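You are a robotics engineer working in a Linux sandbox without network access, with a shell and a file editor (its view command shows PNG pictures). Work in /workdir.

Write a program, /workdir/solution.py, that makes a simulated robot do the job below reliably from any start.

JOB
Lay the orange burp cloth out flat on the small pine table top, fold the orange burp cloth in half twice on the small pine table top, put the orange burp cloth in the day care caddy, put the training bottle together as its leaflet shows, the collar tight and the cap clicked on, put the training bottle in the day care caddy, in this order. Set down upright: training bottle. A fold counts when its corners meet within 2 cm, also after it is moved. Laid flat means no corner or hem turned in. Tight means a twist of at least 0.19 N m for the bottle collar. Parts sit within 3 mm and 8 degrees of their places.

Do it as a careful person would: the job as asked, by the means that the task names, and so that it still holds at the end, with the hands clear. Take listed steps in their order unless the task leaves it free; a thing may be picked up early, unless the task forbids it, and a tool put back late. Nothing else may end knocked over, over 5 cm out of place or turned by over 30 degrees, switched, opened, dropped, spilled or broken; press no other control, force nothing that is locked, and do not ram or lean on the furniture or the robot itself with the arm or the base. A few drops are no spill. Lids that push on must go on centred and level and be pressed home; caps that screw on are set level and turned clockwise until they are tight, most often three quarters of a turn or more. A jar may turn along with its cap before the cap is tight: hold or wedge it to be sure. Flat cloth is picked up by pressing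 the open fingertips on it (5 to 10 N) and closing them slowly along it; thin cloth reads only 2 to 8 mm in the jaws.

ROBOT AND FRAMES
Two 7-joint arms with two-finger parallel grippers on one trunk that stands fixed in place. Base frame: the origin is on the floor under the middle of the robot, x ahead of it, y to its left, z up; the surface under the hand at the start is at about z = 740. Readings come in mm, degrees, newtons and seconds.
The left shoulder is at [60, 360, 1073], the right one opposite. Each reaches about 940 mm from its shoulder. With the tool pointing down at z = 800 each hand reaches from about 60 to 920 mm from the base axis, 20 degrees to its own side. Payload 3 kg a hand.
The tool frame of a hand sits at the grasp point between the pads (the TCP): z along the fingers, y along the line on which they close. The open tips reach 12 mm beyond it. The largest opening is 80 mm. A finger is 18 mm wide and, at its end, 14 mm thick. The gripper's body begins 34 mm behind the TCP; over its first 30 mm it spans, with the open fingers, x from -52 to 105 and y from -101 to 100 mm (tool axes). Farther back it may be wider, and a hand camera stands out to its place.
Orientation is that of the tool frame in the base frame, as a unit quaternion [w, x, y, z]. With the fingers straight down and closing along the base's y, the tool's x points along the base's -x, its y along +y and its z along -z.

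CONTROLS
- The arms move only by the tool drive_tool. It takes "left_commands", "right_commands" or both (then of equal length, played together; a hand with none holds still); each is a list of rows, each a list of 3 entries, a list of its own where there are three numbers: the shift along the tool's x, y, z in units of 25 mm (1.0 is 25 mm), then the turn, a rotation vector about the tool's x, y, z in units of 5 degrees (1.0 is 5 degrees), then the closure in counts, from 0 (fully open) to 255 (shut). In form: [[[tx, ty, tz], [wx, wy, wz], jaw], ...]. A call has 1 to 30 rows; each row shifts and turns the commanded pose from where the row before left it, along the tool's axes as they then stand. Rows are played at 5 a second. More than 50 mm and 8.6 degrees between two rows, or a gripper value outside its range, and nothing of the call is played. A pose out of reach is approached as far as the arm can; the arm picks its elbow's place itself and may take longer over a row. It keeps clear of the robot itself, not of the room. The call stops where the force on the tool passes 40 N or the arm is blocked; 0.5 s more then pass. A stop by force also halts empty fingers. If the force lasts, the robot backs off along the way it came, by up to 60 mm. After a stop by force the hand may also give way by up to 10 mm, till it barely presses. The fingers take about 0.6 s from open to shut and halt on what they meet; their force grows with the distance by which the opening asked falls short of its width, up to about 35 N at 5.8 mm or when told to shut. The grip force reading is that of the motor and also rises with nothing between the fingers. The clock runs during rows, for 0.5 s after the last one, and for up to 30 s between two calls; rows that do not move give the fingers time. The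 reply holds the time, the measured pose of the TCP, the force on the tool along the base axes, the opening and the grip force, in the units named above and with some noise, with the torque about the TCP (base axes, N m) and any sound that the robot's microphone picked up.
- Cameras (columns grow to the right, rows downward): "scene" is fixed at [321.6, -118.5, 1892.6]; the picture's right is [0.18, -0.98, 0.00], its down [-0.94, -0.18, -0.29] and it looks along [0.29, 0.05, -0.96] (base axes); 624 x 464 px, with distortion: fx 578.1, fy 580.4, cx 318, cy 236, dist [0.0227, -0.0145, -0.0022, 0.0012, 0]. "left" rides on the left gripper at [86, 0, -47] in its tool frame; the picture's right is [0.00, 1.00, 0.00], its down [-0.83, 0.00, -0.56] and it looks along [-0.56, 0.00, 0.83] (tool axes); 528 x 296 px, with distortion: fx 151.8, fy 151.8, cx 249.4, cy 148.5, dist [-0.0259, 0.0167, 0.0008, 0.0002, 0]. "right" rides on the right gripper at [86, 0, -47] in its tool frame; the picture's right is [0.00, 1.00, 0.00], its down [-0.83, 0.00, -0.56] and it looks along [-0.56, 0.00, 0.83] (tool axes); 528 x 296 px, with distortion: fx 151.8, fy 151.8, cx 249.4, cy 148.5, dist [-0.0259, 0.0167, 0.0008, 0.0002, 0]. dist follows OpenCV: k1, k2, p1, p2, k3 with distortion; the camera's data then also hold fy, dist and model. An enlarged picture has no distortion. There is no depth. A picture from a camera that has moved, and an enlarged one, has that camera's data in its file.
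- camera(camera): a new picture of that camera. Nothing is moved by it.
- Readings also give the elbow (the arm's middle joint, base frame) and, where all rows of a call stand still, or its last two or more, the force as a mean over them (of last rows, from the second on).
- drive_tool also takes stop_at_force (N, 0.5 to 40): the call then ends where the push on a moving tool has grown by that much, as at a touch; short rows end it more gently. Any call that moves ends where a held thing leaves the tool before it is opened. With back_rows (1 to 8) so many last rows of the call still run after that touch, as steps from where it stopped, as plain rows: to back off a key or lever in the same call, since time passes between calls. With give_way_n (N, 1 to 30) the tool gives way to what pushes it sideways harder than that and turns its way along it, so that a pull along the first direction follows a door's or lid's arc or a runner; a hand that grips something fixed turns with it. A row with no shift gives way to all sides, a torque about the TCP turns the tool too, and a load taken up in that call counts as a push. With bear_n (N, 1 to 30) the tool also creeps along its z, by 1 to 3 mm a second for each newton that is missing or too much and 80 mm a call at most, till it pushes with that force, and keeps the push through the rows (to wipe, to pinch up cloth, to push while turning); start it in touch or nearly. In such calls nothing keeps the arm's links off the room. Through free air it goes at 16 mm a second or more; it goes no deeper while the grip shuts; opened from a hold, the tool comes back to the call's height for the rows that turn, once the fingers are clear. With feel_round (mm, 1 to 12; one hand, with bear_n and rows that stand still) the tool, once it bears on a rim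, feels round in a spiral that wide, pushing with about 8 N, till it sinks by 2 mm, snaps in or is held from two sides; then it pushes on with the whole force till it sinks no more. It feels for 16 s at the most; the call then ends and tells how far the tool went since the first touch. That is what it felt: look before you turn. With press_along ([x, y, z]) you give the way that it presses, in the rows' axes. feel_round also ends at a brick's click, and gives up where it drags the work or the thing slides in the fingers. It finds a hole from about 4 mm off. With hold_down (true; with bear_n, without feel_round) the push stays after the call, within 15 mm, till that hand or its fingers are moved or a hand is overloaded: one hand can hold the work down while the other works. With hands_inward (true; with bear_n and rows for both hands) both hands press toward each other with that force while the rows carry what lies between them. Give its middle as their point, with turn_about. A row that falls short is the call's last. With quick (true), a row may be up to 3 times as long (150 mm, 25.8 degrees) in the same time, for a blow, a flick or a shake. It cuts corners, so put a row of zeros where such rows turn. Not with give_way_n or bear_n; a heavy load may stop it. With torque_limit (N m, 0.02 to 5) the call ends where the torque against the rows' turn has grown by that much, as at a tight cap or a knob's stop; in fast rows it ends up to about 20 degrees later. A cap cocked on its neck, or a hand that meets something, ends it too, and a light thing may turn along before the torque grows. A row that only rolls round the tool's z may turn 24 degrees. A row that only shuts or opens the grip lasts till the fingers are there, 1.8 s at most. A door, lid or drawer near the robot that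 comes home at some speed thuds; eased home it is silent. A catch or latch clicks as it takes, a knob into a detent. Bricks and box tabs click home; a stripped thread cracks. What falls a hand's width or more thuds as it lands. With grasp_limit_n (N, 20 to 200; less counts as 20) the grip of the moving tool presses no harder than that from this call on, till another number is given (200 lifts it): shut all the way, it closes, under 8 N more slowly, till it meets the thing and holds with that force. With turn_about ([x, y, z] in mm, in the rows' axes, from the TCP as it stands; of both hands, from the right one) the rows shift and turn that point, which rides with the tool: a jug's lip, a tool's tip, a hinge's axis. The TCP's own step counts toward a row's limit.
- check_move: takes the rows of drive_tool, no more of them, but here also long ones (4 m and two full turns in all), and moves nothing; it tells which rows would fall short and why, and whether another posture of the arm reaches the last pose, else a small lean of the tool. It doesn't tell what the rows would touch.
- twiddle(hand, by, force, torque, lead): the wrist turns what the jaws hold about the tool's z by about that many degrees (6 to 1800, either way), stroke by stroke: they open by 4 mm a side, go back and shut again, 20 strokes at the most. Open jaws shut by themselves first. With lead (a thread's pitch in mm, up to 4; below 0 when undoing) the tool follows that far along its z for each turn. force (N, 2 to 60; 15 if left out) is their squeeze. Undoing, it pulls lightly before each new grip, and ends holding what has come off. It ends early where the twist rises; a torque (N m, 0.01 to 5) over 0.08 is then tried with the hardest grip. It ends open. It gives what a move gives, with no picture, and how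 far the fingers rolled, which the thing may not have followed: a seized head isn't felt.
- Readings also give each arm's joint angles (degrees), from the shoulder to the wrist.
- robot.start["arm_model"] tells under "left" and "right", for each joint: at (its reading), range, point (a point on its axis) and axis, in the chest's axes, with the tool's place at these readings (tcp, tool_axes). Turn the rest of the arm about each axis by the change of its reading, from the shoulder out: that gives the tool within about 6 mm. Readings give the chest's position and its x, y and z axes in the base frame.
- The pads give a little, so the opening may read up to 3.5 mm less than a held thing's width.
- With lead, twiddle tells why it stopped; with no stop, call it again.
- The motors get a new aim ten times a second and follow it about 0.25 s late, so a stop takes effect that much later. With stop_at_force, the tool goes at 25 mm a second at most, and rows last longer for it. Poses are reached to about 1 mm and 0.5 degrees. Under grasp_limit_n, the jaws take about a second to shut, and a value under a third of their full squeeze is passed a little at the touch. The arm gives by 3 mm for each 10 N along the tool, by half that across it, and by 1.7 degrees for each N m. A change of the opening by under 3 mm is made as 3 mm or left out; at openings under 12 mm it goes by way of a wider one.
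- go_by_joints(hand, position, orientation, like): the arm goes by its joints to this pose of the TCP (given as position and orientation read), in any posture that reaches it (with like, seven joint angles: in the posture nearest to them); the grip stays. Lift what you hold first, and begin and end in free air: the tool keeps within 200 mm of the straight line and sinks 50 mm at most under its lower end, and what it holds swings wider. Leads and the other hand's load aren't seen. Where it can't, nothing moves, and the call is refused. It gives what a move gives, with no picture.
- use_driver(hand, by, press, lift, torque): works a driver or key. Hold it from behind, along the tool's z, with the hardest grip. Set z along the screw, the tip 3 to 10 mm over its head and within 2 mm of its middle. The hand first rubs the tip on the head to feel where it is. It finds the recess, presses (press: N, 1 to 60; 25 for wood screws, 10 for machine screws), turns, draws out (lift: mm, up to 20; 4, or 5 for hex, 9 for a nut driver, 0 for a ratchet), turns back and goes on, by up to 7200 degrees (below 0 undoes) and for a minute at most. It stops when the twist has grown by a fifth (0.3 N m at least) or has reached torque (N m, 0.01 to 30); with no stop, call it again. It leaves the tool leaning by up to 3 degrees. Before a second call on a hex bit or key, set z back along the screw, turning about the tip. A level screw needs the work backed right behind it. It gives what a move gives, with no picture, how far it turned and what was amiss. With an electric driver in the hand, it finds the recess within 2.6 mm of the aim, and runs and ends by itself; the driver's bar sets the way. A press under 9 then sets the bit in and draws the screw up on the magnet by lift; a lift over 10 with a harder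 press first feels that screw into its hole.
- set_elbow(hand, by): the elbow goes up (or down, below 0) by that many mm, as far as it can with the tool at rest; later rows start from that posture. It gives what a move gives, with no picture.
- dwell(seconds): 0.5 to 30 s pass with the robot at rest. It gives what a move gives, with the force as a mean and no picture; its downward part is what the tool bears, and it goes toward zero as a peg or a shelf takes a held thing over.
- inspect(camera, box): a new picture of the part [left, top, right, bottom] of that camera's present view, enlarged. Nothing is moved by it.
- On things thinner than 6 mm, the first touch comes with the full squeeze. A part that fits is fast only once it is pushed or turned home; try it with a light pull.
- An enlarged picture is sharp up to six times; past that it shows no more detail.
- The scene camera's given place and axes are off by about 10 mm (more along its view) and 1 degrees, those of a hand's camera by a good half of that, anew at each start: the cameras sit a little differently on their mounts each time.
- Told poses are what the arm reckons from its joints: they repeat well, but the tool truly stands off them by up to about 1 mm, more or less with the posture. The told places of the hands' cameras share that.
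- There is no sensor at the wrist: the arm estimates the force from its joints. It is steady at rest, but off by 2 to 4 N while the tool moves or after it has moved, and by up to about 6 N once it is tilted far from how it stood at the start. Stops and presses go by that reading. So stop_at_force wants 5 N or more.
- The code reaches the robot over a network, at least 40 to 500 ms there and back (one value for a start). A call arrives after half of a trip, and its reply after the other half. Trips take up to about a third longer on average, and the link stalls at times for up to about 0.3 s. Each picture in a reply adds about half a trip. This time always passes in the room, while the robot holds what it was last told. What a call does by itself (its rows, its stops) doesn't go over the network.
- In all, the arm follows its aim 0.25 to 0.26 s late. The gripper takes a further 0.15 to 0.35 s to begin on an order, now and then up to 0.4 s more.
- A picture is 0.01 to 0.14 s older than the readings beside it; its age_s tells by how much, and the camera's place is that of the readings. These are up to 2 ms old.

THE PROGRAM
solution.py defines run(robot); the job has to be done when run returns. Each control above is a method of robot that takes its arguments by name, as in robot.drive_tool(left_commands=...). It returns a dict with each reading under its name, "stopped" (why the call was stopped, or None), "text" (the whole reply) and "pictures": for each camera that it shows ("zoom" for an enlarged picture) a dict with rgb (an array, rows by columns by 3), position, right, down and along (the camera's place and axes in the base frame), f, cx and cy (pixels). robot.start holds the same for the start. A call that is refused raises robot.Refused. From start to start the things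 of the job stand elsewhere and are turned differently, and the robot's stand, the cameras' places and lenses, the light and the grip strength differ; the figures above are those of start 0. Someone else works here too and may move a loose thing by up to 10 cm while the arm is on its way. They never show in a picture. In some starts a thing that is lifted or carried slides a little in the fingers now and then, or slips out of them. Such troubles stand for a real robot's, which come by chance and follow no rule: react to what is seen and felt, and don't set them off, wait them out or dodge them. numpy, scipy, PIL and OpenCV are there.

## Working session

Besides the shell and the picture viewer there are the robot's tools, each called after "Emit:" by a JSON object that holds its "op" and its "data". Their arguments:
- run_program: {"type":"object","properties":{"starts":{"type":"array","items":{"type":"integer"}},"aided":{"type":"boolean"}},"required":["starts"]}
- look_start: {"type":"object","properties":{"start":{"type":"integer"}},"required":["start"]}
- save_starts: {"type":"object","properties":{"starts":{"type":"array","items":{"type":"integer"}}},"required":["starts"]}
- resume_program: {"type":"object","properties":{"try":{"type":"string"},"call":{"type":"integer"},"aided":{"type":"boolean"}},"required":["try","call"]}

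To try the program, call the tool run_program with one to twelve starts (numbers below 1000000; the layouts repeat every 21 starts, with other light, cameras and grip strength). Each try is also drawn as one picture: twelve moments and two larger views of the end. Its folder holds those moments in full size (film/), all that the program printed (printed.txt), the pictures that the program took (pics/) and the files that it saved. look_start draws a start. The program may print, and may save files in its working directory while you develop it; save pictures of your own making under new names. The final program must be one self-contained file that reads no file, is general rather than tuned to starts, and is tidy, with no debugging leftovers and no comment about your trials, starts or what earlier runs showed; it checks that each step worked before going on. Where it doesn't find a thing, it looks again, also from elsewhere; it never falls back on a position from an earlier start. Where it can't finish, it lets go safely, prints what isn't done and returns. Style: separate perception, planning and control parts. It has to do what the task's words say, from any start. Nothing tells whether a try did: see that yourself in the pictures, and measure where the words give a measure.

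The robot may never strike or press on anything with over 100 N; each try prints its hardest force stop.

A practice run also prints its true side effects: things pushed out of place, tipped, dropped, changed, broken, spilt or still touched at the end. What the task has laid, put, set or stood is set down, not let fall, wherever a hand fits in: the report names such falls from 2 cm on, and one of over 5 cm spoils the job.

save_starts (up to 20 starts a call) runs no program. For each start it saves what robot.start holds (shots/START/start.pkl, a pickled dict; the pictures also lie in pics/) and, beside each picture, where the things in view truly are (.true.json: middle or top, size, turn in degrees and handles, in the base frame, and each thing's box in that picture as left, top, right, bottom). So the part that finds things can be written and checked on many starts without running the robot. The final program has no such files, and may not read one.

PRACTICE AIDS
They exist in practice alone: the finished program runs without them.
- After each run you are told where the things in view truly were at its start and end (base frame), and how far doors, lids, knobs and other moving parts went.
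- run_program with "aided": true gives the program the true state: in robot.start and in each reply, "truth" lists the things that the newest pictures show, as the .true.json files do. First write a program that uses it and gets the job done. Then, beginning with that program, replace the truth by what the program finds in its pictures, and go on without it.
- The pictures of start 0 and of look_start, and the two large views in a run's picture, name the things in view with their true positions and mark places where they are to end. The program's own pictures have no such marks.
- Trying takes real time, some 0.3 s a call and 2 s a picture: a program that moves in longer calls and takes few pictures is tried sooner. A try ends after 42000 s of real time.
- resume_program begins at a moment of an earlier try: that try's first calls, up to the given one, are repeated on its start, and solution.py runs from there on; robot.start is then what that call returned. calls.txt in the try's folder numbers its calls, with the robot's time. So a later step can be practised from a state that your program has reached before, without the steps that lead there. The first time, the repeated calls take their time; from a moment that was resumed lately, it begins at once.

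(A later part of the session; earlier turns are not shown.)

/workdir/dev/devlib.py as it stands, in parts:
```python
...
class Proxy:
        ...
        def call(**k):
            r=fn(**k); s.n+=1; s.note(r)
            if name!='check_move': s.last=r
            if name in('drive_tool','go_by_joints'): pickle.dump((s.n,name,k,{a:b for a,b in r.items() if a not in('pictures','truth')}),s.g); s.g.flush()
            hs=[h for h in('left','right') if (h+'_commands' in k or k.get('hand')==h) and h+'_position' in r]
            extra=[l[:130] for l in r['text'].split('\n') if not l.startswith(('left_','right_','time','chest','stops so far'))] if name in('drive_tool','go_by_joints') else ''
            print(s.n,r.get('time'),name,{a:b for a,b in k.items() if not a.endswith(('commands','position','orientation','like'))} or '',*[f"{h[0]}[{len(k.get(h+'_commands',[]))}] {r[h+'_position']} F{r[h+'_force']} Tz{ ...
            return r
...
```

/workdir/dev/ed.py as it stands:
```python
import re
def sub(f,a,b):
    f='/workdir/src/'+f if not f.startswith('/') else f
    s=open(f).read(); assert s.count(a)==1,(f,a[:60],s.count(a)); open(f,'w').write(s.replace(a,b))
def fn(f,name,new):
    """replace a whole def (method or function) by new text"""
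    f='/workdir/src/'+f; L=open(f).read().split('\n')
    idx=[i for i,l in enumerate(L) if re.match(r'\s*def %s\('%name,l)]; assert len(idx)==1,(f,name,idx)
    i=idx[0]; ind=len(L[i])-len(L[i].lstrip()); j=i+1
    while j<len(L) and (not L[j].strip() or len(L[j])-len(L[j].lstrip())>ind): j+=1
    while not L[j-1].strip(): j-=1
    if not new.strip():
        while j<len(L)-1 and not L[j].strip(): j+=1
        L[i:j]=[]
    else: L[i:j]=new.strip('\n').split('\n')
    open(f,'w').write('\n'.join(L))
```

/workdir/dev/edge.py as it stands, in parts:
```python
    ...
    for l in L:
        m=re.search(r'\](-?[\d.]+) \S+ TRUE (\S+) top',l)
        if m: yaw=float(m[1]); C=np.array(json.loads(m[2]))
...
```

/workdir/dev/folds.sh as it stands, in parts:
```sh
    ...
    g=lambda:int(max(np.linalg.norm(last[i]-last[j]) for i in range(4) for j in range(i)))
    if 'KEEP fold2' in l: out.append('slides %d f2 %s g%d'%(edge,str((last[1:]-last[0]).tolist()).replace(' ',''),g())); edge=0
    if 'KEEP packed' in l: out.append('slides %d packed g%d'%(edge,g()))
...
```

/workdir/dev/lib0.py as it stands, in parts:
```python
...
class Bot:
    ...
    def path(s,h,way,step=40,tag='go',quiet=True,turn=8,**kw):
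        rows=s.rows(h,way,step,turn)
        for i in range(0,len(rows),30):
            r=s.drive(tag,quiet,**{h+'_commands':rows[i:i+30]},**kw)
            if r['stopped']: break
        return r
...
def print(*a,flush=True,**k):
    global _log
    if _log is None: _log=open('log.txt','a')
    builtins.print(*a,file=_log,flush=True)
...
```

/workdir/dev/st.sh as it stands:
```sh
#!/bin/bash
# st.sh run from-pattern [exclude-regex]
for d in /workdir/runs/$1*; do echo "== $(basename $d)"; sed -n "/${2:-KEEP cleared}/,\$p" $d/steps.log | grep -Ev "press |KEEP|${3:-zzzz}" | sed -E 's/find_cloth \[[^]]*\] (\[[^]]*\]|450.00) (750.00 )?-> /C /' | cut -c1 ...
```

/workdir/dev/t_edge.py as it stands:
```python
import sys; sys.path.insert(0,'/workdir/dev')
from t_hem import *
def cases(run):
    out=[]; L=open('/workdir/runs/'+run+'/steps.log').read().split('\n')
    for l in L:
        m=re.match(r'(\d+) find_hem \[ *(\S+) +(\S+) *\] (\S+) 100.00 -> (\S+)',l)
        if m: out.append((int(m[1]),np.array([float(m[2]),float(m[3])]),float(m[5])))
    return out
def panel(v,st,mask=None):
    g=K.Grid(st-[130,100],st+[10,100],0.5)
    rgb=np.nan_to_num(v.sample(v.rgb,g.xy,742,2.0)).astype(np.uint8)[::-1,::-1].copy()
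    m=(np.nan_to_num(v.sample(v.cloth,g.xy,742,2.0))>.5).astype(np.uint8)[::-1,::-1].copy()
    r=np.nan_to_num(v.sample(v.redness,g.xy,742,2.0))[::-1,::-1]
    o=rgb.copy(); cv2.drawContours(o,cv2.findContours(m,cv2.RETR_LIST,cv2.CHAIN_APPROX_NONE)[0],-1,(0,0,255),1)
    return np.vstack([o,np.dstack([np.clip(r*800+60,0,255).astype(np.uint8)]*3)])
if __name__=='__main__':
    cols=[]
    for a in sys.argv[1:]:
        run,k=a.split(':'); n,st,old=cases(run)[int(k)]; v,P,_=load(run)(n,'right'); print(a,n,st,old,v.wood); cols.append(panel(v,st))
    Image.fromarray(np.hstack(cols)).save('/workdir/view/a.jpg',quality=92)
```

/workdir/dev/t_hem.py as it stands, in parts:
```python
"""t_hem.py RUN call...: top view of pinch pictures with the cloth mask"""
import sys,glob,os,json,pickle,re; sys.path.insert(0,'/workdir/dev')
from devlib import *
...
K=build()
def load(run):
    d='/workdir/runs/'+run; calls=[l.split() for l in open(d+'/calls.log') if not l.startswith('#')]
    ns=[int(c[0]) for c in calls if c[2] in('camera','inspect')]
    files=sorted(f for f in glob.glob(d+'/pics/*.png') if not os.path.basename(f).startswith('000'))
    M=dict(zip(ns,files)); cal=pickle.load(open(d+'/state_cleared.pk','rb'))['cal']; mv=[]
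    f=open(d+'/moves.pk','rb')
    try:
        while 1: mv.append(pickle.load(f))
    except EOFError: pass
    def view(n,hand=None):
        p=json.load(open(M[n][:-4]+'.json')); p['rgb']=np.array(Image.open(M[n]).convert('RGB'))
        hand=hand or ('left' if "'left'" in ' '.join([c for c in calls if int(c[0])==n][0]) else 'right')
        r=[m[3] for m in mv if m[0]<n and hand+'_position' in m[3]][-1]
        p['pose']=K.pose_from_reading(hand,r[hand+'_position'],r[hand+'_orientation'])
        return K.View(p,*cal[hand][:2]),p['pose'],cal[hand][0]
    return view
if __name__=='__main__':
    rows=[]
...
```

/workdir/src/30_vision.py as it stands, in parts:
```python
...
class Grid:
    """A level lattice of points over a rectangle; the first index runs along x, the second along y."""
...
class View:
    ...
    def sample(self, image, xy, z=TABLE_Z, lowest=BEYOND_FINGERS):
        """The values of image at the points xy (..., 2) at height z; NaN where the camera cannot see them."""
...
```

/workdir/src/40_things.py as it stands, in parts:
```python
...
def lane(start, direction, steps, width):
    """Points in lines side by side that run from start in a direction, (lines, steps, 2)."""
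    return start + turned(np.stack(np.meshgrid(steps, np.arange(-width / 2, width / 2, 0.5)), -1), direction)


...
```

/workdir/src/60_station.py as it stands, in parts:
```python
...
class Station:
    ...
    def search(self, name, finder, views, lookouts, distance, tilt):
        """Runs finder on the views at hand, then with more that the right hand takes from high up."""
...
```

```bash
cd /workdir; cat > dev/t_over.py <<'E'
import sys; sys.path.insert(0,'/workdir/dev')
from t_hem import *
from scipy import ndimage
def cases(run):
    out=[]; L=open('/workdir/runs/'+run+'/steps.log').read().split('\n'); stage=1
    for i,l in enumerate(L):
        if 'KEEP fold2' in l: stage=2
        m=re.search(r'TRUE (\S+) top',l)
        if m: C=np.array(json.loads(m[1]))
        m=re.search(r'find_front_edge.*\(true (\S+)\)',l)
        if m: fr=float(m[1])
        m=re.match(r'(\d+) find_hem \[ *(\S+) +(\S+) *\] (\S+) 100.00 -> (\S+)',l)
        if m:
            x=np.sort(C[:,0]); t=fr-(x[:2].mean() if stage==1 else x.mean())
            nxt=[k for k in L[i+1:i+4] if ' scoop ' in k]
            out.append((int(m[1]),np.array([float(m[2]),float(m[3])]),float(m[5])-60,t,stage,'' if not nxt else 'miss' if 'None' in nxt[0] else 'ok'))
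    return out
def collect():
    D=[]
    for d in sorted(glob.glob('/workdir/runs/1[01]*')):
        run=d.split('/')[-1]
        if run<'105' or not os.path.exists(d+'/state_cleared.pk') or not os.path.exists(d+'/pics'): continue
        try:
            cs=cases(run)
            if not cs: continue
            L=load(run)
            for n,st,old,t,stage,r in cs:
                v,P,_=L(n,'right'); steps=np.arange(0,150,.5); pts=K.lane(st,180.,steps,100.)
                D.append(dict(run=run,n=n,old=old,true=t,stage=stage,res=r,red=v.sample(v.redness,pts,742,2.0),cloth=v.sample(v.cloth,pts,742,2.0),lc=v.sample(v.log_colour,pts,742,2.0),wood=v.wood))
        except Exception as e: print(run,repr(e))
    pickle.dump(D,open('/workdir/data/over.pk','wb')); print(len(D))
if __name__=='__main__': collect()
E
python dev/t_over.py; cat > /tmp/a.py <<'E'
import pickle,numpy as np,cv2
from scipy import ndimage
D=pickle.load(open('/workdir/data/over.pk','rb')); steps=np.arange(0,150,.5)
last=None
for d in D:
    red=np.nanmean(d['red'],0)
    if d['run']!=last: print(); print(d['run'],'top %.2f floor %.2f sd %.3f'%(red[20:80].mean(),np.nanmean(red[200:230]),np.nanstd(d['red'][:,200:230])),end=' '); last=d['run']
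    m=ndimage.binary_opening(np.nan_to_num(d['cloth'])>.5,iterations=2)
    new=np.mean([steps[np.argmin(r[20:])+20] for r in m])-60
    print('%s t%.0f o%+.0f n%+.0f%s'%('|' if d['stage']==1 else '#',d['true'],d['old']-d['true'],new-d['true'],d['res'][:1].upper()),end=' ')
E
python /tmp/a.py 2>&1 | grep -v Warn
```

```text
120

109_start211 top 0.16 floor 0.02 sd 0.042 | t12 o+1 n-4 | t8 o+3 n+0 | t10 o+0 n-0 | t12 o+5 n+0O # t16 o+5 n+3O 
109_start213 top 0.15 floor 0.01 sd 0.039 | t10 o-2 n-1 | t11 o-1 n-0 | t12 o-0 n+0O # t12 o+7 n+7O 
109_start216 top 0.15 floor 0.01 sd 0.038 | t10 o-1 n-1 | t12 o-1 n-1 | t12 o-1 n-0O 
109_start217 top 0.16 floor 0.00 sd 0.044 | t8 o+12 n-1 | t-1 o+7 n+3 | t2 o+5 n+4 | t5 o+11 n+4O # t7 o+17 n+11 # t8 o+13 n+9 # t12 o+8 n+6O 
110_start214 top 0.14 floor 0.03 sd 0.040 | t12 o-6 n-13 | t12 o+6 n-4 | t5 o+8 n-0O # t6 o+13 n+10 # t12 o+6 n+6O 
111_start214 top 0.16 floor 0.03 sd 0.036 | t10 o+4 n-3 | t6 o+2 n-0 | t10 o+3 n-0O # t5 o+21 n+13 # t4 o+9 n+9 # t12 o+13 n+8 # t6 o+14 n+8O 
111_start216 top 0.14 floor 0.01 sd 0.037 | t10 o-1 n-0 | t12 o-0 n+0O # t6 o+17 n+18 # t11 o+11 n+12 # t12 o+9 n+9O 
111_start228 top 0.13 floor 0.02 sd 0.032 | t8 o-14 n-15 | t19 o-1 n-2 | t13 o+3 n+2 | t12 o+4 n+3 # t11 o+9 n+9 # t15 o+6 n+5 
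113_start217 top 0.15 floor 0.01 sd 0.041 | t14 o-6 n-12 | t12 o+6 n-4 | t4 o+4 n+0 | t5 o+6 n+1 | t7 o+2 n+0 
113_start218 top 0.10 floor 0.05 sd 0.012 | t6 o-0 n+0 | t11 o+0 n+1 | t11 o+3 n+2O 
113_start223 top 0.17 floor 0.01 sd 0.042 | t10 o+2 n-2 | t10 o-1 n-2 | t11 o+1 n-1O # t10 o+17 n+14 # t7 o+17 n+10 # t5 o+14 n+10O 
113_start227 top 0.15 floor 0.01 sd 0.041 | t9 o+6 n+1O # t12 o+8 n+7O 
115_start222 top 0.16 floor 0.02 sd 0.037 | t-3 o+14 n+10 | t-2 o+8 n+9 | t2 o+11 n+9O # t10 o+13 n+13 # t12 o+10 n+11 # t10 o+11 n+11O 
115_start224 top 0.15 floor 0.02 sd 0.035 | t9 o+1 n+1 | t11 o-1 n-0 | t12 o-0 n+0O # t14 o+3 n+4 # t16 o+3 n+3O 
115_start226 top 0.15 floor 0.03 sd 0.039 | t11 o+18 n+1 | t-3 o+26 n+1 | t-12 o+44 n+3 | t-28 o+35 n+4 | t-24 o+45 n+4 | t-28 o+42 n+4M | t-28 o+42 n+4M | t-28 o+41 n+4M 
115_start229 top 0.14 floor 0.01 sd 0.037 | t5 o+3 n+3 | t8 o+3 n+4 | t8 o+4 n+5O # t15 o+9 n+9 # t18 o+3 n+4O 
115_start233 top 0.14 floor 0.04 sd 0.025 | t2 o+6 n+3 | t4 o+5 n+4 | t6 o+4 n+5 | t6 o+10 n+5O # t19 o+8 n+4 # t12 o+11 n+5O 
115_start238 top 0.15 floor 0.04 sd 0.037 | t3 o+32 n+7 | t-12 o+36 n+3 | t-21 o+43 n+4 | t-24 o+46 n+1 | t-28 o+47 n+0 | t-32 o+39 n-1 | t-30 o+56 n+0 | t-38 o+53 n+1M | t-38 o+55 n+0 | t-40 o+53 n+2M | t-40 o+54 n+1M 
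115_start239 top 0.16 floor 0.05 sd 0.023 | t-2 o+10 n+7 | t4 o+10 n+6O # t19 o+4 n+0 # t13 o+6 n+4O 
115_start242 top 0.16 floor 0.01 sd 0.032 | t2 o+1 n+1 | t11 o+1 n+2 # t16 o+5 n+6 
115_start251 top 0.16 floor 0.01 sd 0.041 | t4 o+7 n-0 | t4 o+15 n+1 | t-0 o+21 n+3 | t-5 o+13 n+2 | t-4 o+6 n+2 | t4 o+18 n+3 | t-2 o+16 n+4M | t14 o+12 n+4 | t4 o+8 n+5 | t4 o+17 n+5 | t0 o+14 n+4M | t1 o+17 n+5 | t-2 o+13 n+6 | t-2 o+15 n+5M 
```

```bash
cd /workdir; cat > /tmp/a.py <<'E'
import pickle,numpy as np,cv2,warnings
warnings.simplefilter('ignore')
from scipy import ndimage
D=pickle.load(open('/workdir/data/over.pk','rb')); steps=np.arange(0,150,.5)
last=None
for d in D:
    if d['run']!=last: print(); print(d['run'][4:],end=' '); last=d['run']
    c=np.nan_to_num(d['cloth']).reshape(5,40,-1).mean(1)
    n1=np.mean(steps[np.cumsum(c-.5,1).argmax(1)])-60
    r=np.nanmean(d['red'].clip(-.03,.2).reshape(5,40,-1),1); r=np.nan_to_num(r)
    th=(np.median(r[:,20:80])+np.median(r[:,200:240]))/2
    n2=np.mean(steps[np.cumsum(r-th,1).argmax(1)])-60
    print('%s t%.0f o%+.0f %+.0f %+.0f%s'%('|' if d['stage']==1 else '#',d['true'],d['old']-d['true'],n1-d['true'],n2-d['true'],d['res'][:1].upper()),end=' ')
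E
python /tmp/a.py 2>&1 | grep -v Warn; python dev/t_edge.py 115_start222:2 115_start222:5 111_start228:0 113_start217:0 115_start226:0
```

```text
start211 | t12 o+1 -2 -2 | t8 o+3 -0 +0 | t10 o+0 -1 -0 | t12 o+5 -0 +0O # t16 o+5 +2 +3O 
start213 | t10 o-2 -2 -1 | t11 o-1 -0 +0 | t12 o-0 -0 +0O # t12 o+7 +7 +8O 
start216 | t10 o-1 -2 +0 | t12 o-1 -2 +0 | t12 o-1 -1 +0O 
start217 | t8 o+12 -0 +0 | t-1 o+7 +3 +4 | t2 o+5 +4 +5 | t5 o+11 +4 +4O # t7 o+17 +11 +11 # t8 o+13 +9 +9 # t12 o+8 +6 +6O 
start214 | t12 o-6 -15 -20 | t12 o+6 -4 -4 | t5 o+8 -1 -1O # t6 o+13 +10 +10 # t12 o+6 +5 +5O 
start214 | t10 o+4 -3 -3 | t6 o+2 -1 -1 | t10 o+3 -1 -1O # t5 o+21 +13 +13 # t4 o+9 +9 +9 # t12 o+13 +7 +7 # t6 o+14 +8 +8O 
start216 | t10 o-1 -1 +0 | t12 o-0 -0 +1O # t6 o+17 +17 +19 # t11 o+11 +11 +12 # t12 o+9 +9 +10O 
start228 | t8 o-14 -19 -19 | t19 o-1 -3 -2 | t13 o+3 +2 +2 | t12 o+4 +2 +3 # t11 o+9 +9 +9 # t15 o+6 +4 +4 
start217 | t14 o-6 -13 -12 | t12 o+6 -4 -4 | t4 o+4 -0 +0 | t5 o+6 +1 +1 | t7 o+2 +0 +0 
start218 | t6 o-0 -0 +0 | t11 o+0 +0 +1 | t11 o+3 +2 +2O 
start223 | t10 o+2 -3 -2 | t10 o-1 -2 -2 | t11 o+1 -2 -2O # t10 o+17 +13 +13 # t7 o+17 +10 +10 # t5 o+14 +10 +10O 
start227 | t9 o+6 +0 +1O # t12 o+8 +7 +8O 
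start222 | t-3 o+14 +9 +10 | t-2 o+8 +8 +9 | t2 o+11 +8 +9O # t10 o+13 +13 +14 # t12 o+10 +10 +11 # t10 o+11 +11 +11O 
start224 | t9 o+1 +0 +1 | t11 o-1 -0 +0 | t12 o-0 -0 +1O # t14 o+3 +3 +4 # t16 o+3 +3 +4O 
start226 | t11 o+18 +0 +2 | t-3 o+26 +0 +2 | t-12 o+44 +3 +3 | t-28 o+35 +3 +4 | t-24 o+45 +4 +4 | t-28 o+42 +3 +4M | t-28 o+42 +4 +4M | t-28 o+41 +4 +4M 
start229 | t5 o+3 +3 +6 | t8 o+3 +3 +6 | t8 o+4 +4 +6O # t15 o+9 +9 +10 # t18 o+3 +3 +5O 
start233 | t2 o+6 +2 +3 | t4 o+5 +4 +4 | t6 o+4 +4 +4 | t6 o+10 +5 +5O # t19 o+8 +4 +4 # t12 o+11 +5 +5O 
start238 | t3 o+32 +7 +8 | t-12 o+36 +3 +3 | t-21 o+43 +3 +4 | t-24 o+46 +1 +1 | t-28 o+47 -0 +0 | t-32 o+39 -1 -1 | t-30 o+56 -0 +0 | t-38 o+53 +1 +85M | t-38 o+55 -0 +83 | t-40 o+53 +1 +89M | t-40 o+54 +1 +87M 
start239 | t-2 o+10 +7 +6 | t4 o+10 +5 +5O # t19 o+4 -0 -0 # t13 o+6 +3 +3O 
start242 | t2 o+1 +1 +1 | t11 o+1 +1 +2 # t16 o+5 +5 +6 
start251 | t4 o+7 -1 +0 | t4 o+15 +1 +1 | t-0 o+21 +2 +3 | t-5 o+13 +1 +2 | t-4 o+6 +2 +2 | t4 o+18 +2 +3 | t-2 o+16 +3 +4M | t14 o+12 +4 +4 | t4 o+8 +4 +5 | t4 o+17 +4 +5 | t0 o+14 +4 +4M | t1 o+17 +4 +5 | t-2 o+13 +5 +6 | t-2 o+15 +5 +6M 
115_start222:2 263 [ 411.  -111.3] 73.42 [ 0.2 -0.3]
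115_start222:5 344 [ 410.3 -112.2] 81.06 [ 0.2 -0.3]
111_start228:0 197 [309.7 -98. ] 54.03 [ 0.3 -0.4]
113_start217:0 223 [ 410.5 -101. ] 67.55 [ 0.2 -0.3]
115_start226:0 290 [ 410.3 -103.5] 89.4 [ 0.1 -0.3]
```

View /workdir/view/a.jpg

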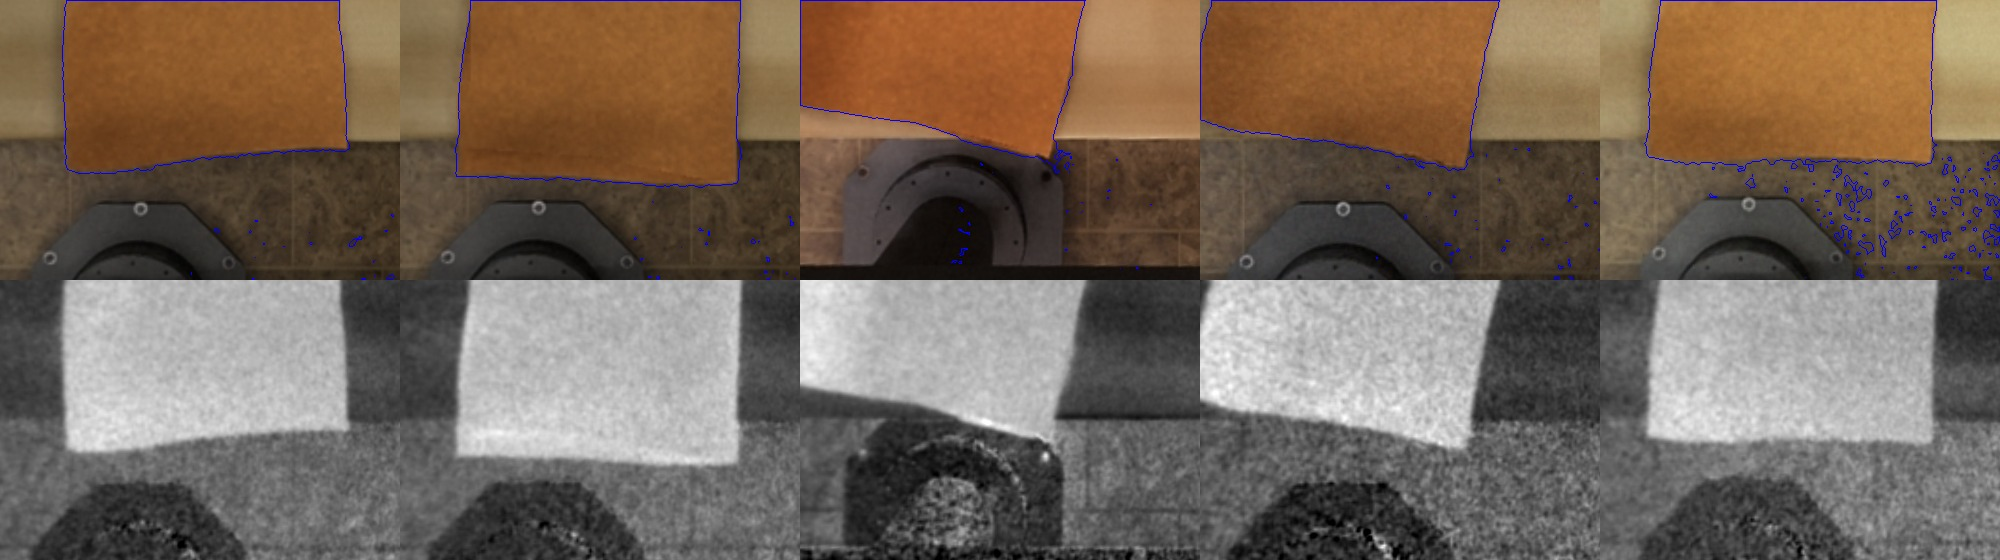

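```bash
cd /workdir; python - <<'E'
import sys; sys.path.insert(0,'dev')
from ed import *
fn('40_things.py','find_hem','''
def find_hem(view, start, direction, width):
    """How far the cloth reaches from start in a direction, as a mean over a lane of that width."""
    steps = np.arange(0.0, 150.0, 0.5)
    seen = np.nan_to_num(view.sample(view.cloth, lane(start, direction, steps, width), TABLE_Z + 2, WHOLE_PICTURE))
    strips = np.array([strip.mean(0) for strip in np.array_split(seen, 5)])
    return steps[np.cumsum(strips - 0.5, axis=1).argmax(1)].mean()
''')
E
for d in runs/113* runs/115*; do echo "$(basename $d): $(grep -c 'find_cloth' $d/steps.log) looks; none at: $(grep 'find_cloth.*-> None' $d/steps.log | awk '{print $1}' | tr '\n' ' ')"; done; dev/st.sh 115_start238 "KEEP fold1" "find_front|find_hem|can_follow" | head -20
```

```text
113_start217: 15 looks; none at: 212 
113_start218: 11 looks; none at: 74 
113_start219: 0 looks; none at: 
113_start221: 0 looks; none at: 
113_start223: 17 looks; none at: 
113_start227: 14 looks; none at: 89 
115_start222: 18 looks; none at: 105 
115_start224: 17 looks; none at: 90 
115_start225: 29 looks; none at: 104 108 122 126 140 144 159 163 178 182 196 200 214 218 232 236 250 254 
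115_start226: 32 looks; none at: 89 93 109 113 127 131 145 149 163 167 182 
115_start229: 25 looks; none at: 90 
115_start233: 18 looks; none at: 102 
115_start238: 18 looks; none at: 
115_start239: 16 looks; none at: 73 
115_start242: 12 looks; none at: 
115_start251: 21 looks; none at: 
== 115_start238
190 C 0.502 Box[ 526.  -106.3][385.8 147.3]2.7 [[348,-184],[721,-159],[709,-25],[330,-44]] TRUE [[724,-160,742],[723,-158,741],[347,-175,741],[347,-183,741]] top 756 0.51 gaps [2, 8, 378]
209 C 0.490 Box[ 540.7 -107.1][379.2 151.2]1.9 [[363,-177],[732,-160],[717,-27],[349,-38]] TRUE [[735,-161,742],[734,-159,741],[363,-170,741],[362,-178,741]] top 758 0.51 gaps [2, 8, 373]
227 C 0.489 Box[ 549.3 -108.8][374.3 151.4]2.4 [[371,-180],[738,-160],[724,-27],[359,-43]] TRUE [[743,-161,742],[741,-159,741],[371,-172,741],[371,-181,741]] top 759 0.5 gaps [3, 9, 373]
246 C 0.484 Box[ 555.5 -108. ][371.9 155.1]1.0 [[376,-174],[742,-161],[725,-28],[368,-36]] TRUE [[746,-162,742],[745,-160,741],[375,-165,741],[374,-174,741]] top 763 0.49 gaps [2, 9, 372]
264 C 0.481 Box[ 560.3 -109.1][369.2 157.8]1.3 [[379,-173],[746,-160],[727,-27],[374,-35]] TRUE [[749,-161,742],[748,-159,741],[378,-165,741],[377,-174,741]] top 765 0.49 gaps [2, 9, 372]
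283 C 0.479 Box[ 562.3 -109.8][366.9 159.6]1.5 [[382,-173],[747,-159],[726,-26],[377,-37]] TRUE [[751,-161,742],[749,-159,741],[382,-166,741],[381,-174,741]] top 767 0.49 gaps [3, 8, 370]
301 C 0.480 Box[ 561.1 -109.6][368.7 157.2]1.2 [[381,-174],[746,-160],[727,-28],[375,-36]] TRUE [[750,-161,742],[749,-159,741],[380,-166,741],[379,-175,741]] top 764 0.49 gaps [2, 9, 371]
320 C 0.473 Box[ 565.7 -111.5][362.9 160.6]2.0 [[389,-176],[749,-160],[727,-26],[382,-39]] TRUE [[752,-160,742],[751,-159,741],[388,-168,741],[387,-176,741]] top 768 0.5 gaps [2, 8, 365]
324 turn_to_edge 90.00 14.00 -> 15.59
332 scoop 350.67 -119.58 -> None
336 C 0.473 Box[ 566.3 -111.2][363.2 160.1]1.9 [[388,-175],[749,-159],[727,-26],[382,-38]] TRUE [[752,-160,742],[751,-159,741],[388,-168,741],[387,-176,741]] top 768 0.5 gaps [2, 8, 365]
353 C 0.471 Box[ 566.  -110.4][362.5 159.4]1.7 [[392,-174],[749,-159],[729,-26],[383,-38]] TRUE [[752,-161,742],[751,-159,741],[391,-167,741],[390,-175,741]] top 768 0.48 gaps [2, 8, 362]
357 turn_to_edge 0.00 14.00 -> 12.86
365 scoop 348.53 -118.03 -> None
369 C 0.471 Box[ 566.3 -110. ][361.9 158.9]1.5 [[391,-173],[748,-159],[729,-26],[383,-37]] TRUE [[752,-161,742],[751,-159,741],[391,-167,741],[390,-175,741]] top 768 0.48 gaps [2, 8, 362]
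373 turn_to_edge 0.00 14.00 -> 13.53
381 scoop 347.24 -117.40 -> None
385 C 0.472 Box[ 566.2 -109.9][361.9 158.9]1.5 [[393,-174],[748,-159],[729,-26],[383,-36]] TRUE [[752,-161,742],[751,-159,741],[391,-167,741],[390,-175,741]] top 768 0.48 gaps [2, 8, 362]
385 ! fold_again the cloth's hems could not be gripped
```

```bash
cd /workdir; dev/st.sh 115_start225 "KEEP cleared" | head -40;  dev/st.sh 115_start226 "KEEP cleared" | head -24; cat > dev/t_look.py <<'E'
"""t_look.py RUN:call...: top views with the cloth mask"""
import sys; sys.path.insert(0,'/workdir/dev')
from t_hem import *
cols=[]
for a in sys.argv[1:]:
    run,n=a.split(':'); v,P,_=load(run)(int(n),'right')
    g=K.Grid((200,-380),(860,260),1.0)
    rgb=np.nan_to_num(v.sample(v.rgb,g.xy,743)).astype(np.uint8)[::-1,::-1].copy()
    m=(np.nan_to_num(v.sample(v.cloth,g.xy,743))>.5).astype(np.uint8)[::-1,::-1].copy()
    r=np.nan_to_num(v.sample(v.redness,g.xy,743))[::-1,::-1]
    o=rgb.copy(); cv2.drawContours(o,cv2.findContours(m,cv2.RETR_LIST,cv2.CHAIN_APPROX_NONE)[0],-1,(0,0,255),1)
    cols.append(np.vstack([o,np.dstack([np.clip(r*800+60,0,255).astype(np.uint8)]*3)]))
Image.fromarray(np.hstack(cols)).save('/workdir/view/a.jpg',quality=90)
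E
python dev/t_look.py 115_start225:122 115_start225:126 115_start226:109
```

```text
== 115_start225
82 C 0.562 Box[ 609.1 -107.3][353.2 245. ]-18.2 [[511,-191],[737,-276],[706,-12],[484,62]] TRUE [[504,-196,741],[737,-276,746],[709,-6,741],[475,71,742]] top 776 0.59 gaps [246, 246, 435]
83 C 0.592 Box[ 609.8 -103.1][362.  247.8]-19.5 [[509,-193],[739,-278],[708,-8],[479,68]] TRUE [[504,-196,741],[737,-276,746],[709,-6,741],[475,71,742]] top 776 0.59 gaps [246, 246, 435]
104 C None TRUE [[500,-194,741],[760,-243,741],[708,123,741],[437,92,741]] top 769 0.88 gaps [265, 273, 465]
107 C 0.455 Box[ 615.4 -100. ][253.  322.7]10.2 [[509,-192],[759,-236],[702,79],[477,-33]] TRUE [[500,-194,741],[760,-243,741],[708,123,741],[437,92,741]] top 769 0.88 gaps [265, 273, 465]
108 C None TRUE [[500,-194,741],[760,-243,741],[708,123,741],[437,92,741]] top 769 0.88 gaps [265, 273, 465]
122 C None TRUE [[500,-194,741],[760,-243,741],[708,123,741],[437,92,741]] top 769 0.88 gaps [265, 273, 465]
125 C 0.464 Box[615.3 -97. ][252.7 330.9]10.8 [[507,-191],[758,-237],[704,76],[488,-15]] TRUE [[500,-194,741],[760,-243,741],[708,123,741],[437,92,741]] top 769 0.88 gaps [265, 273, 465]
126 C None TRUE [[500,-194,741],[760,-243,741],[708,123,741],[437,92,741]] top 769 0.88 gaps [265, 273, 465]
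140 C None TRUE [[500,-194,741],[760,-243,741],[708,123,741],[437,92,741]] top 769 0.88 gaps [265, 273, 465]
143 C 0.471 Box[612.9 -92.4][255.2 330.7]7.8 [[510,-193],[758,-238],[703,81],[492,10]] TRUE [[500,-194,741],[760,-243,741],[708,123,741],[437,92,741]] top 769 0.88 gaps [265, 273, 465]
144 C None TRUE [[500,-194,741],[760,-243,741],[708,123,741],[437,92,741]] top 769 0.88 gaps [265, 273, 465]
159 C None TRUE [[500,-194,741],[760,-243,741],[708,123,741],[437,92,741]] top 769 0.88 gaps [265, 273, 465]
162 C 0.471 Box[615.7 -97. ][252.6 332.3]11.2 [[507,-191],[758,-237],[703,77],[484,4]] TRUE [[500,-194,741],[760,-243,741],[708,123,741],[437,92,741]] top 769 0.88 gaps [265, 273, 465]
163 C None TRUE [[500,-194,741],[760,-243,741],[708,123,741],[437,92,741]] top 769 0.88 gaps [265, 273, 465]
178 C None TRUE [[500,-194,741],[760,-243,741],[708,123,741],[437,92,741]] top 769 0.88 gaps [265, 273, 465]
181 C 0.479 Box[615.2 -95.2][253.7 329.6]9.5 [[507,-192],[759,-237],[702,86],[486,8]] TRUE [[500,-194,741],[760,-243,741],[708,123,741],[437,92,741]] top 769 0.88 gaps [265, 273, 465]
182 C None TRUE [[500,-194,741],[760,-243,741],[708,123,741],[437,92,741]] top 769 0.88 gaps [265, 273, 465]
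196 C None TRUE [[500,-194,741],[760,-243,741],[708,123,741],[437,92,741]] top 769 0.88 gaps [265, 273, 465]
199 C 0.476 Box[614.7 -93.4][254.2 335.4]10.2 [[509,-192],[758,-236],[702,75],[490,7]] TRUE [[500,-194,741],[760,-243,741],[708,123,741],[437,92,741]] top 769 0.88 gaps [265, 273, 465]
200 C None TRUE [[500,-194,741],[760,-243,741],[708,123,741],[437,92,741]] top 769 0.88 gaps [265, 273, 465]
214 C None TRUE [[500,-194,741],[760,-243,741],[708,123,741],[437,92,741]] top 769 0.88 gaps [265, 273, 465]
217 C 0.457 Box[615.5 -99.8][253.5 320.2]9.7 [[507,-192],[759,-235],[702,77],[488,2]] TRUE [[500,-194,741],[760,-243,741],[708,123,741],[437,92,741]] top 769 0.88 gaps [265, 273, 465]
218 C None TRUE [[500,-194,741],[760,-243,741],[708,123,741],[437,92,741]] top 769 0.88 gaps [265, 273, 465]
232 C None TRUE [[500,-194,741],[760,-243,741],[708,123,741],[437,92,741]] top 769 0.88 gaps [265, 273, 465]
235 C 0.485 Box[615.1 -94.6][253.2 332.5]9.8 [[508,-193],[759,-236],[705,76],[474,2]] TRUE [[500,-194,741],[760,-243,741],[708,123,741],[437,92,741]] top 769 0.88 gaps [265, 273, 465]
236 C None TRUE [[500,-194,741],[760,-243,741],[708,123,741],[437,92,741]] top 769 0.88 gaps [265, 273, 465]
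250 C None TRUE [[500,-194,741],[760,-243,741],[708,123,741],[437,92,741]] top 769 0.88 gaps [265, 273, 465]
253 C 0.475 Box[614.2 -93.3][252.7 332.7]9.5 [[509,-192],[759,-235],[700,82],[484,10]] TRUE [[500,-194,741],[760,-243,741],[708,123,741],[437,92,741]] top 769 0.88 gaps [265, 273, 465]
254 C None TRUE [[500,-194,741],[760,-243,741],[708,123,741],[437,92,741]] top 769 0.88 gaps [265, 273, 465]
254 ! lay_flat the cloth did not come to lie flat
254 > let_go
263 let_go -> None
== 115_start226
67 C 0.559 Box[ 567.1 -119.5][240.3 357.8]10.3 [[474,-207],[704,-275],[654,-26],[427,37]] TRUE [[468,-212,741],[704,-277,746],[660,-10,741],[422,53,742]] top 776 0.6 gaps [245, 246, 434]
68 C 0.593 Box[ 566.2 -112.6][364.6 246.9]-16.8 [[471,-208],[707,-276],[660,-12],[426,51]] TRUE [[468,-212,741],[704,-277,746],[660,-10,741],[422,53,742]] top 776 0.6 gaps [245, 246, 434]
89 C None TRUE [[468,-212,741],[726,-247,741],[675,122,741],[401,89,741]] top 767 0.89 gaps [260, 276, 467]
92 C 0.392 Box[ 584.4 -124.9][288.7 224.1]-3.6 [[473,-210],[722,-240],[692,-34],[472,-12]] TRUE [[468,-212,741],[726,-247,741],[675,122,741],[401,89,741]] top 767 0.89 gaps [260, 276, 467]
93 C None TRUE [[468,-212,741],[726,-247,741],[675,122,741],[401,89,741]] top 767 0.89 gaps [260, 276, 467]
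109 C None TRUE [[468,-212,741],[726,-247,741],[675,122,741],[401,89,741]] top 767 0.89 gaps [260, 276, 467]
112 C 0.366 Box[ 587.6 -124.2][307.  212.4]-10.1 [[474,-209],[723,-240],[699,-77],[454,0]] TRUE [[468,-212,741],[726,-247,741],[675,122,741],[401,89,741]] top 767 0.89 gaps [260, 276, 467]
113 C None TRUE [[468,-212,741],[726,-247,741],[675,122,741],[401,89,741]] top 767 0.89 gaps [260, 276, 467]
127 C None TRUE [[468,-212,741],[726,-247,741],[675,122,741],[401,89,741]] top 767 0.89 gaps [260, 276, 467]
130 C 0.404 Box[ 582.  -131.2][294.1 211.2]-3.6 [[474,-209],[721,-243],[691,-32],[441,-33]] TRUE [[468,-212,741],[726,-247,741],[675,122,741],[401,89,741]] top 767 0.89 gaps [260, 276, 467]
131 C None TRUE [[468,-212,741],[726,-247,741],[675,122,741],[401,89,741]] top 767 0.89 gaps [260, 276, 467]
145 C None TRUE [[468,-212,741],[726,-247,741],[675,122,741],[401,89,741]] top 767 0.89 gaps [260, 276, 467]
148 C 0.373 Box[ 583.8 -136.8][284.4 204.1]-2.6 [[475,-209],[720,-239],[697,-52],[445,-61]] TRUE [[468,-212,741],[726,-247,741],[675,122,741],[401,89,741]] top 767 0.89 gaps [260, 276, 467]
149 C None TRUE [[468,-212,741],[726,-247,741],[675,122,741],[401,89,741]] top 767 0.89 gaps [260, 276, 467]
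163 C None TRUE [[468,-212,741],[726,-247,741],[675,122,741],[401,89,741]] top 767 0.89 gaps [260, 276, 467]
166 C 0.393 Box[ 584.6 -134.6][307.8 191.8]-9.9 [[475,-209],[722,-243],[699,-57],[458,-19]] TRUE [[468,-212,741],[726,-247,741],[675,122,741],[401,89,741]] top 767 0.89 gaps [260, 276, 467]
167 C None TRUE [[468,-212,741],[726,-247,741],[675,122,741],[401,89,741]] top 767 0.89 gaps [260, 276, 467]
182 C None TRUE [[468,-212,741],[726,-247,741],[675,122,741],[401,89,741]] top 767 0.89 gaps [260, 276, 467]
185 C 0.829 Box[570.8 -78.4][262.2 374.4]9.2 [[473,-208],[720,-243],[672,114],[414,84]] TRUE [[468,-212,741],[726,-247,741],[675,122,741],[401,89,741]] top 767 0.89 gaps [260, 276, 467]
186 C 0.840 Box[571.4 -78.1][271.4 381.7]9.5 [[471,-209],[723,-246],[673,115],[408,88]] TRUE [[468,-212,741],[726,-247,741],[675,122,741],[401,89,741]] top 767 0.89 gaps [260, 276, 467]
210 C 0.930 Box[552.1 -63.6][282.  373.5]1.1 [[417,-249],[689,-247],[675,124],[408,101]] TRUE [[414,-252,741],[690,-249,741],[676,128,741],[403,104,741]] top 757 0.96 gaps [276, 274, 462]
234 C 0.958 Box[545.8 -63.2][280.5 375.6]0.5 [[409,-244],[678,-249],[675,122],[404,121]] TRUE [[406,-247,741],[678,-251,741],[677,126,741],[400,124,741]] top 745 0.98 gaps [272, 277, 467]
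234 lay_flat -> None
```

View /workdir/view/a.jpg

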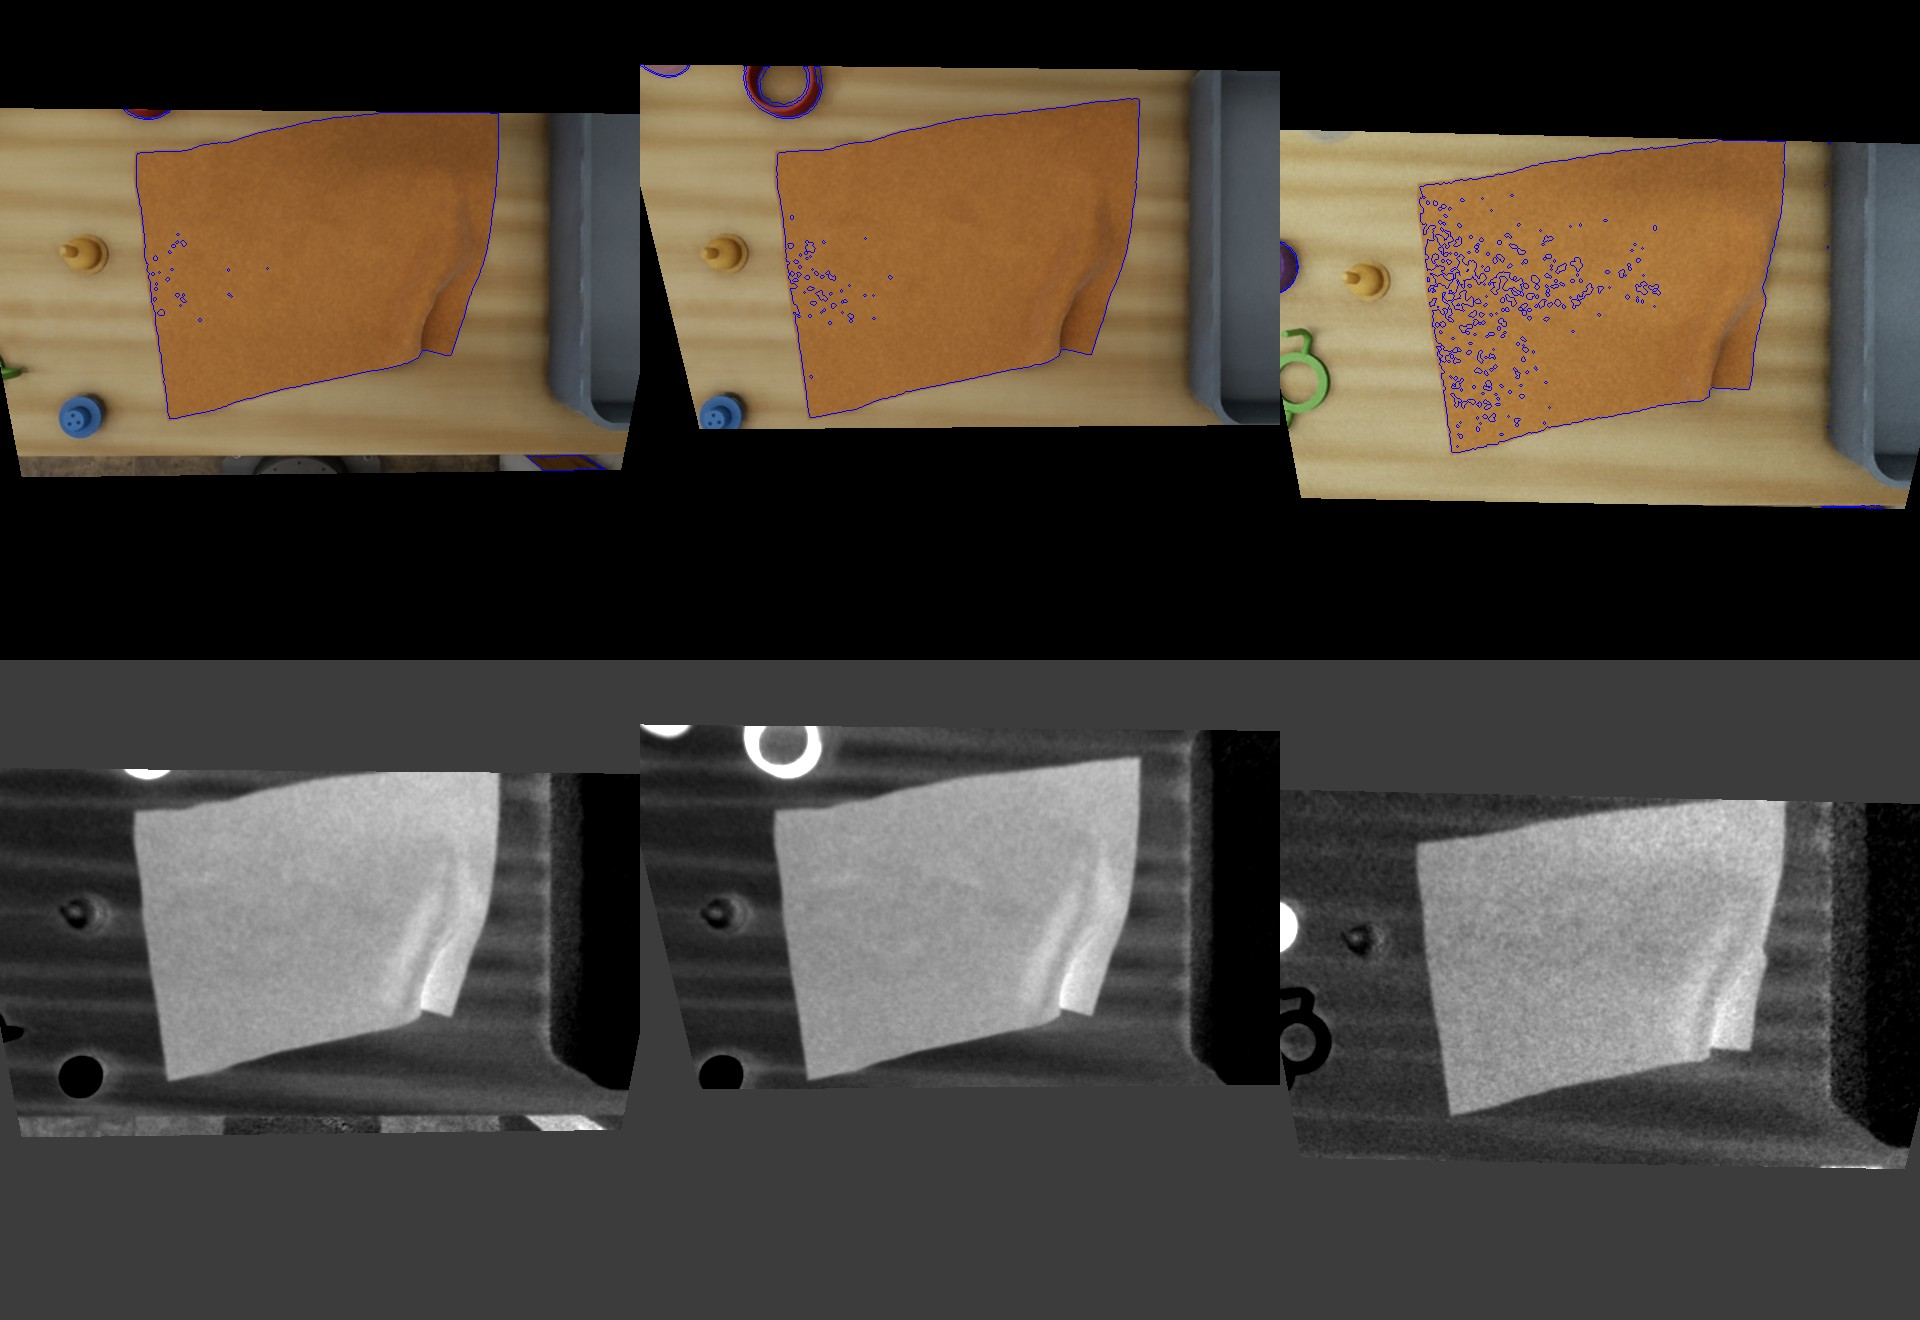

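```bash
cd /workdir; python dev/t_look.py 115_start225:125 115_start226:112 115_start238:190; cat > dev/t_cloth.py <<'E'
"""collect all find_cloth looks with truth"""
import sys; sys.path.insert(0,'/workdir/dev')
from t_hem import *
def looks(run):
    out=[]
    for l in open('/workdir/runs/'+run+'/steps.log'):
        m=re.match(r'(\d+) find_cloth \[ *(\S+) +(\S+) *\] \[ *(\S+) +(\S+) *\] (750.00 )?-> (\S+).*TRUE (\S+) top (\d+) (\S+)',l)
        if m: out.append(dict(run=run,n=int(m[1]),centre=np.array([float(m[2]),float(m[3])]),half=np.array([float(m[4]),float(m[5])]),caddy=bool(m[6]),old=m[7],C=np.array(json.loads(m[8]))[:,:2].astype(float),open=float(m[10])))
    return out
def runs(first='105'):
    return [r for d in sorted(glob.glob('/workdir/runs/1*')) if (r:=d.split('/')[-1])>=first and os.path.exists(d+'/state_cleared.pk') and os.path.exists(d+'/pics')]
E
ls -d runs/1[01]*/pics | wc -l; ls -d runs/0*/pics | tail -30; df -h /workdir | tail -1
```

```text
55
runs/082_start122/pics
runs/082_start125/pics
runs/082_start134/pics
runs/083_start0/pics
runs/083_start11/pics
runs/083_start17/pics
runs/083_start8/pics
runs/084_start0/pics
runs/084_start18/pics
runs/084_start2/pics
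runs/084_start8/pics
runs/085_start18/pics
runs/086_start18/pics
runs/087_start18/pics
runs/088_start18/pics
runs/090_start13/pics
runs/090_start18/pics
runs/090_start2/pics
runs/090_start8/pics
runs/091_start18/pics
runs/092_start18/pics
runs/093_start0/pics
runs/093_start18/pics
runs/094_start0/pics
runs/095_start0/pics
runs/096_start0/pics
runs/097_start0/pics
runs/098_start0/pics
runs/099_start201/pics
runs/099_start202/pics
/dev/vda        252G  4.0G   78G   5% /
```

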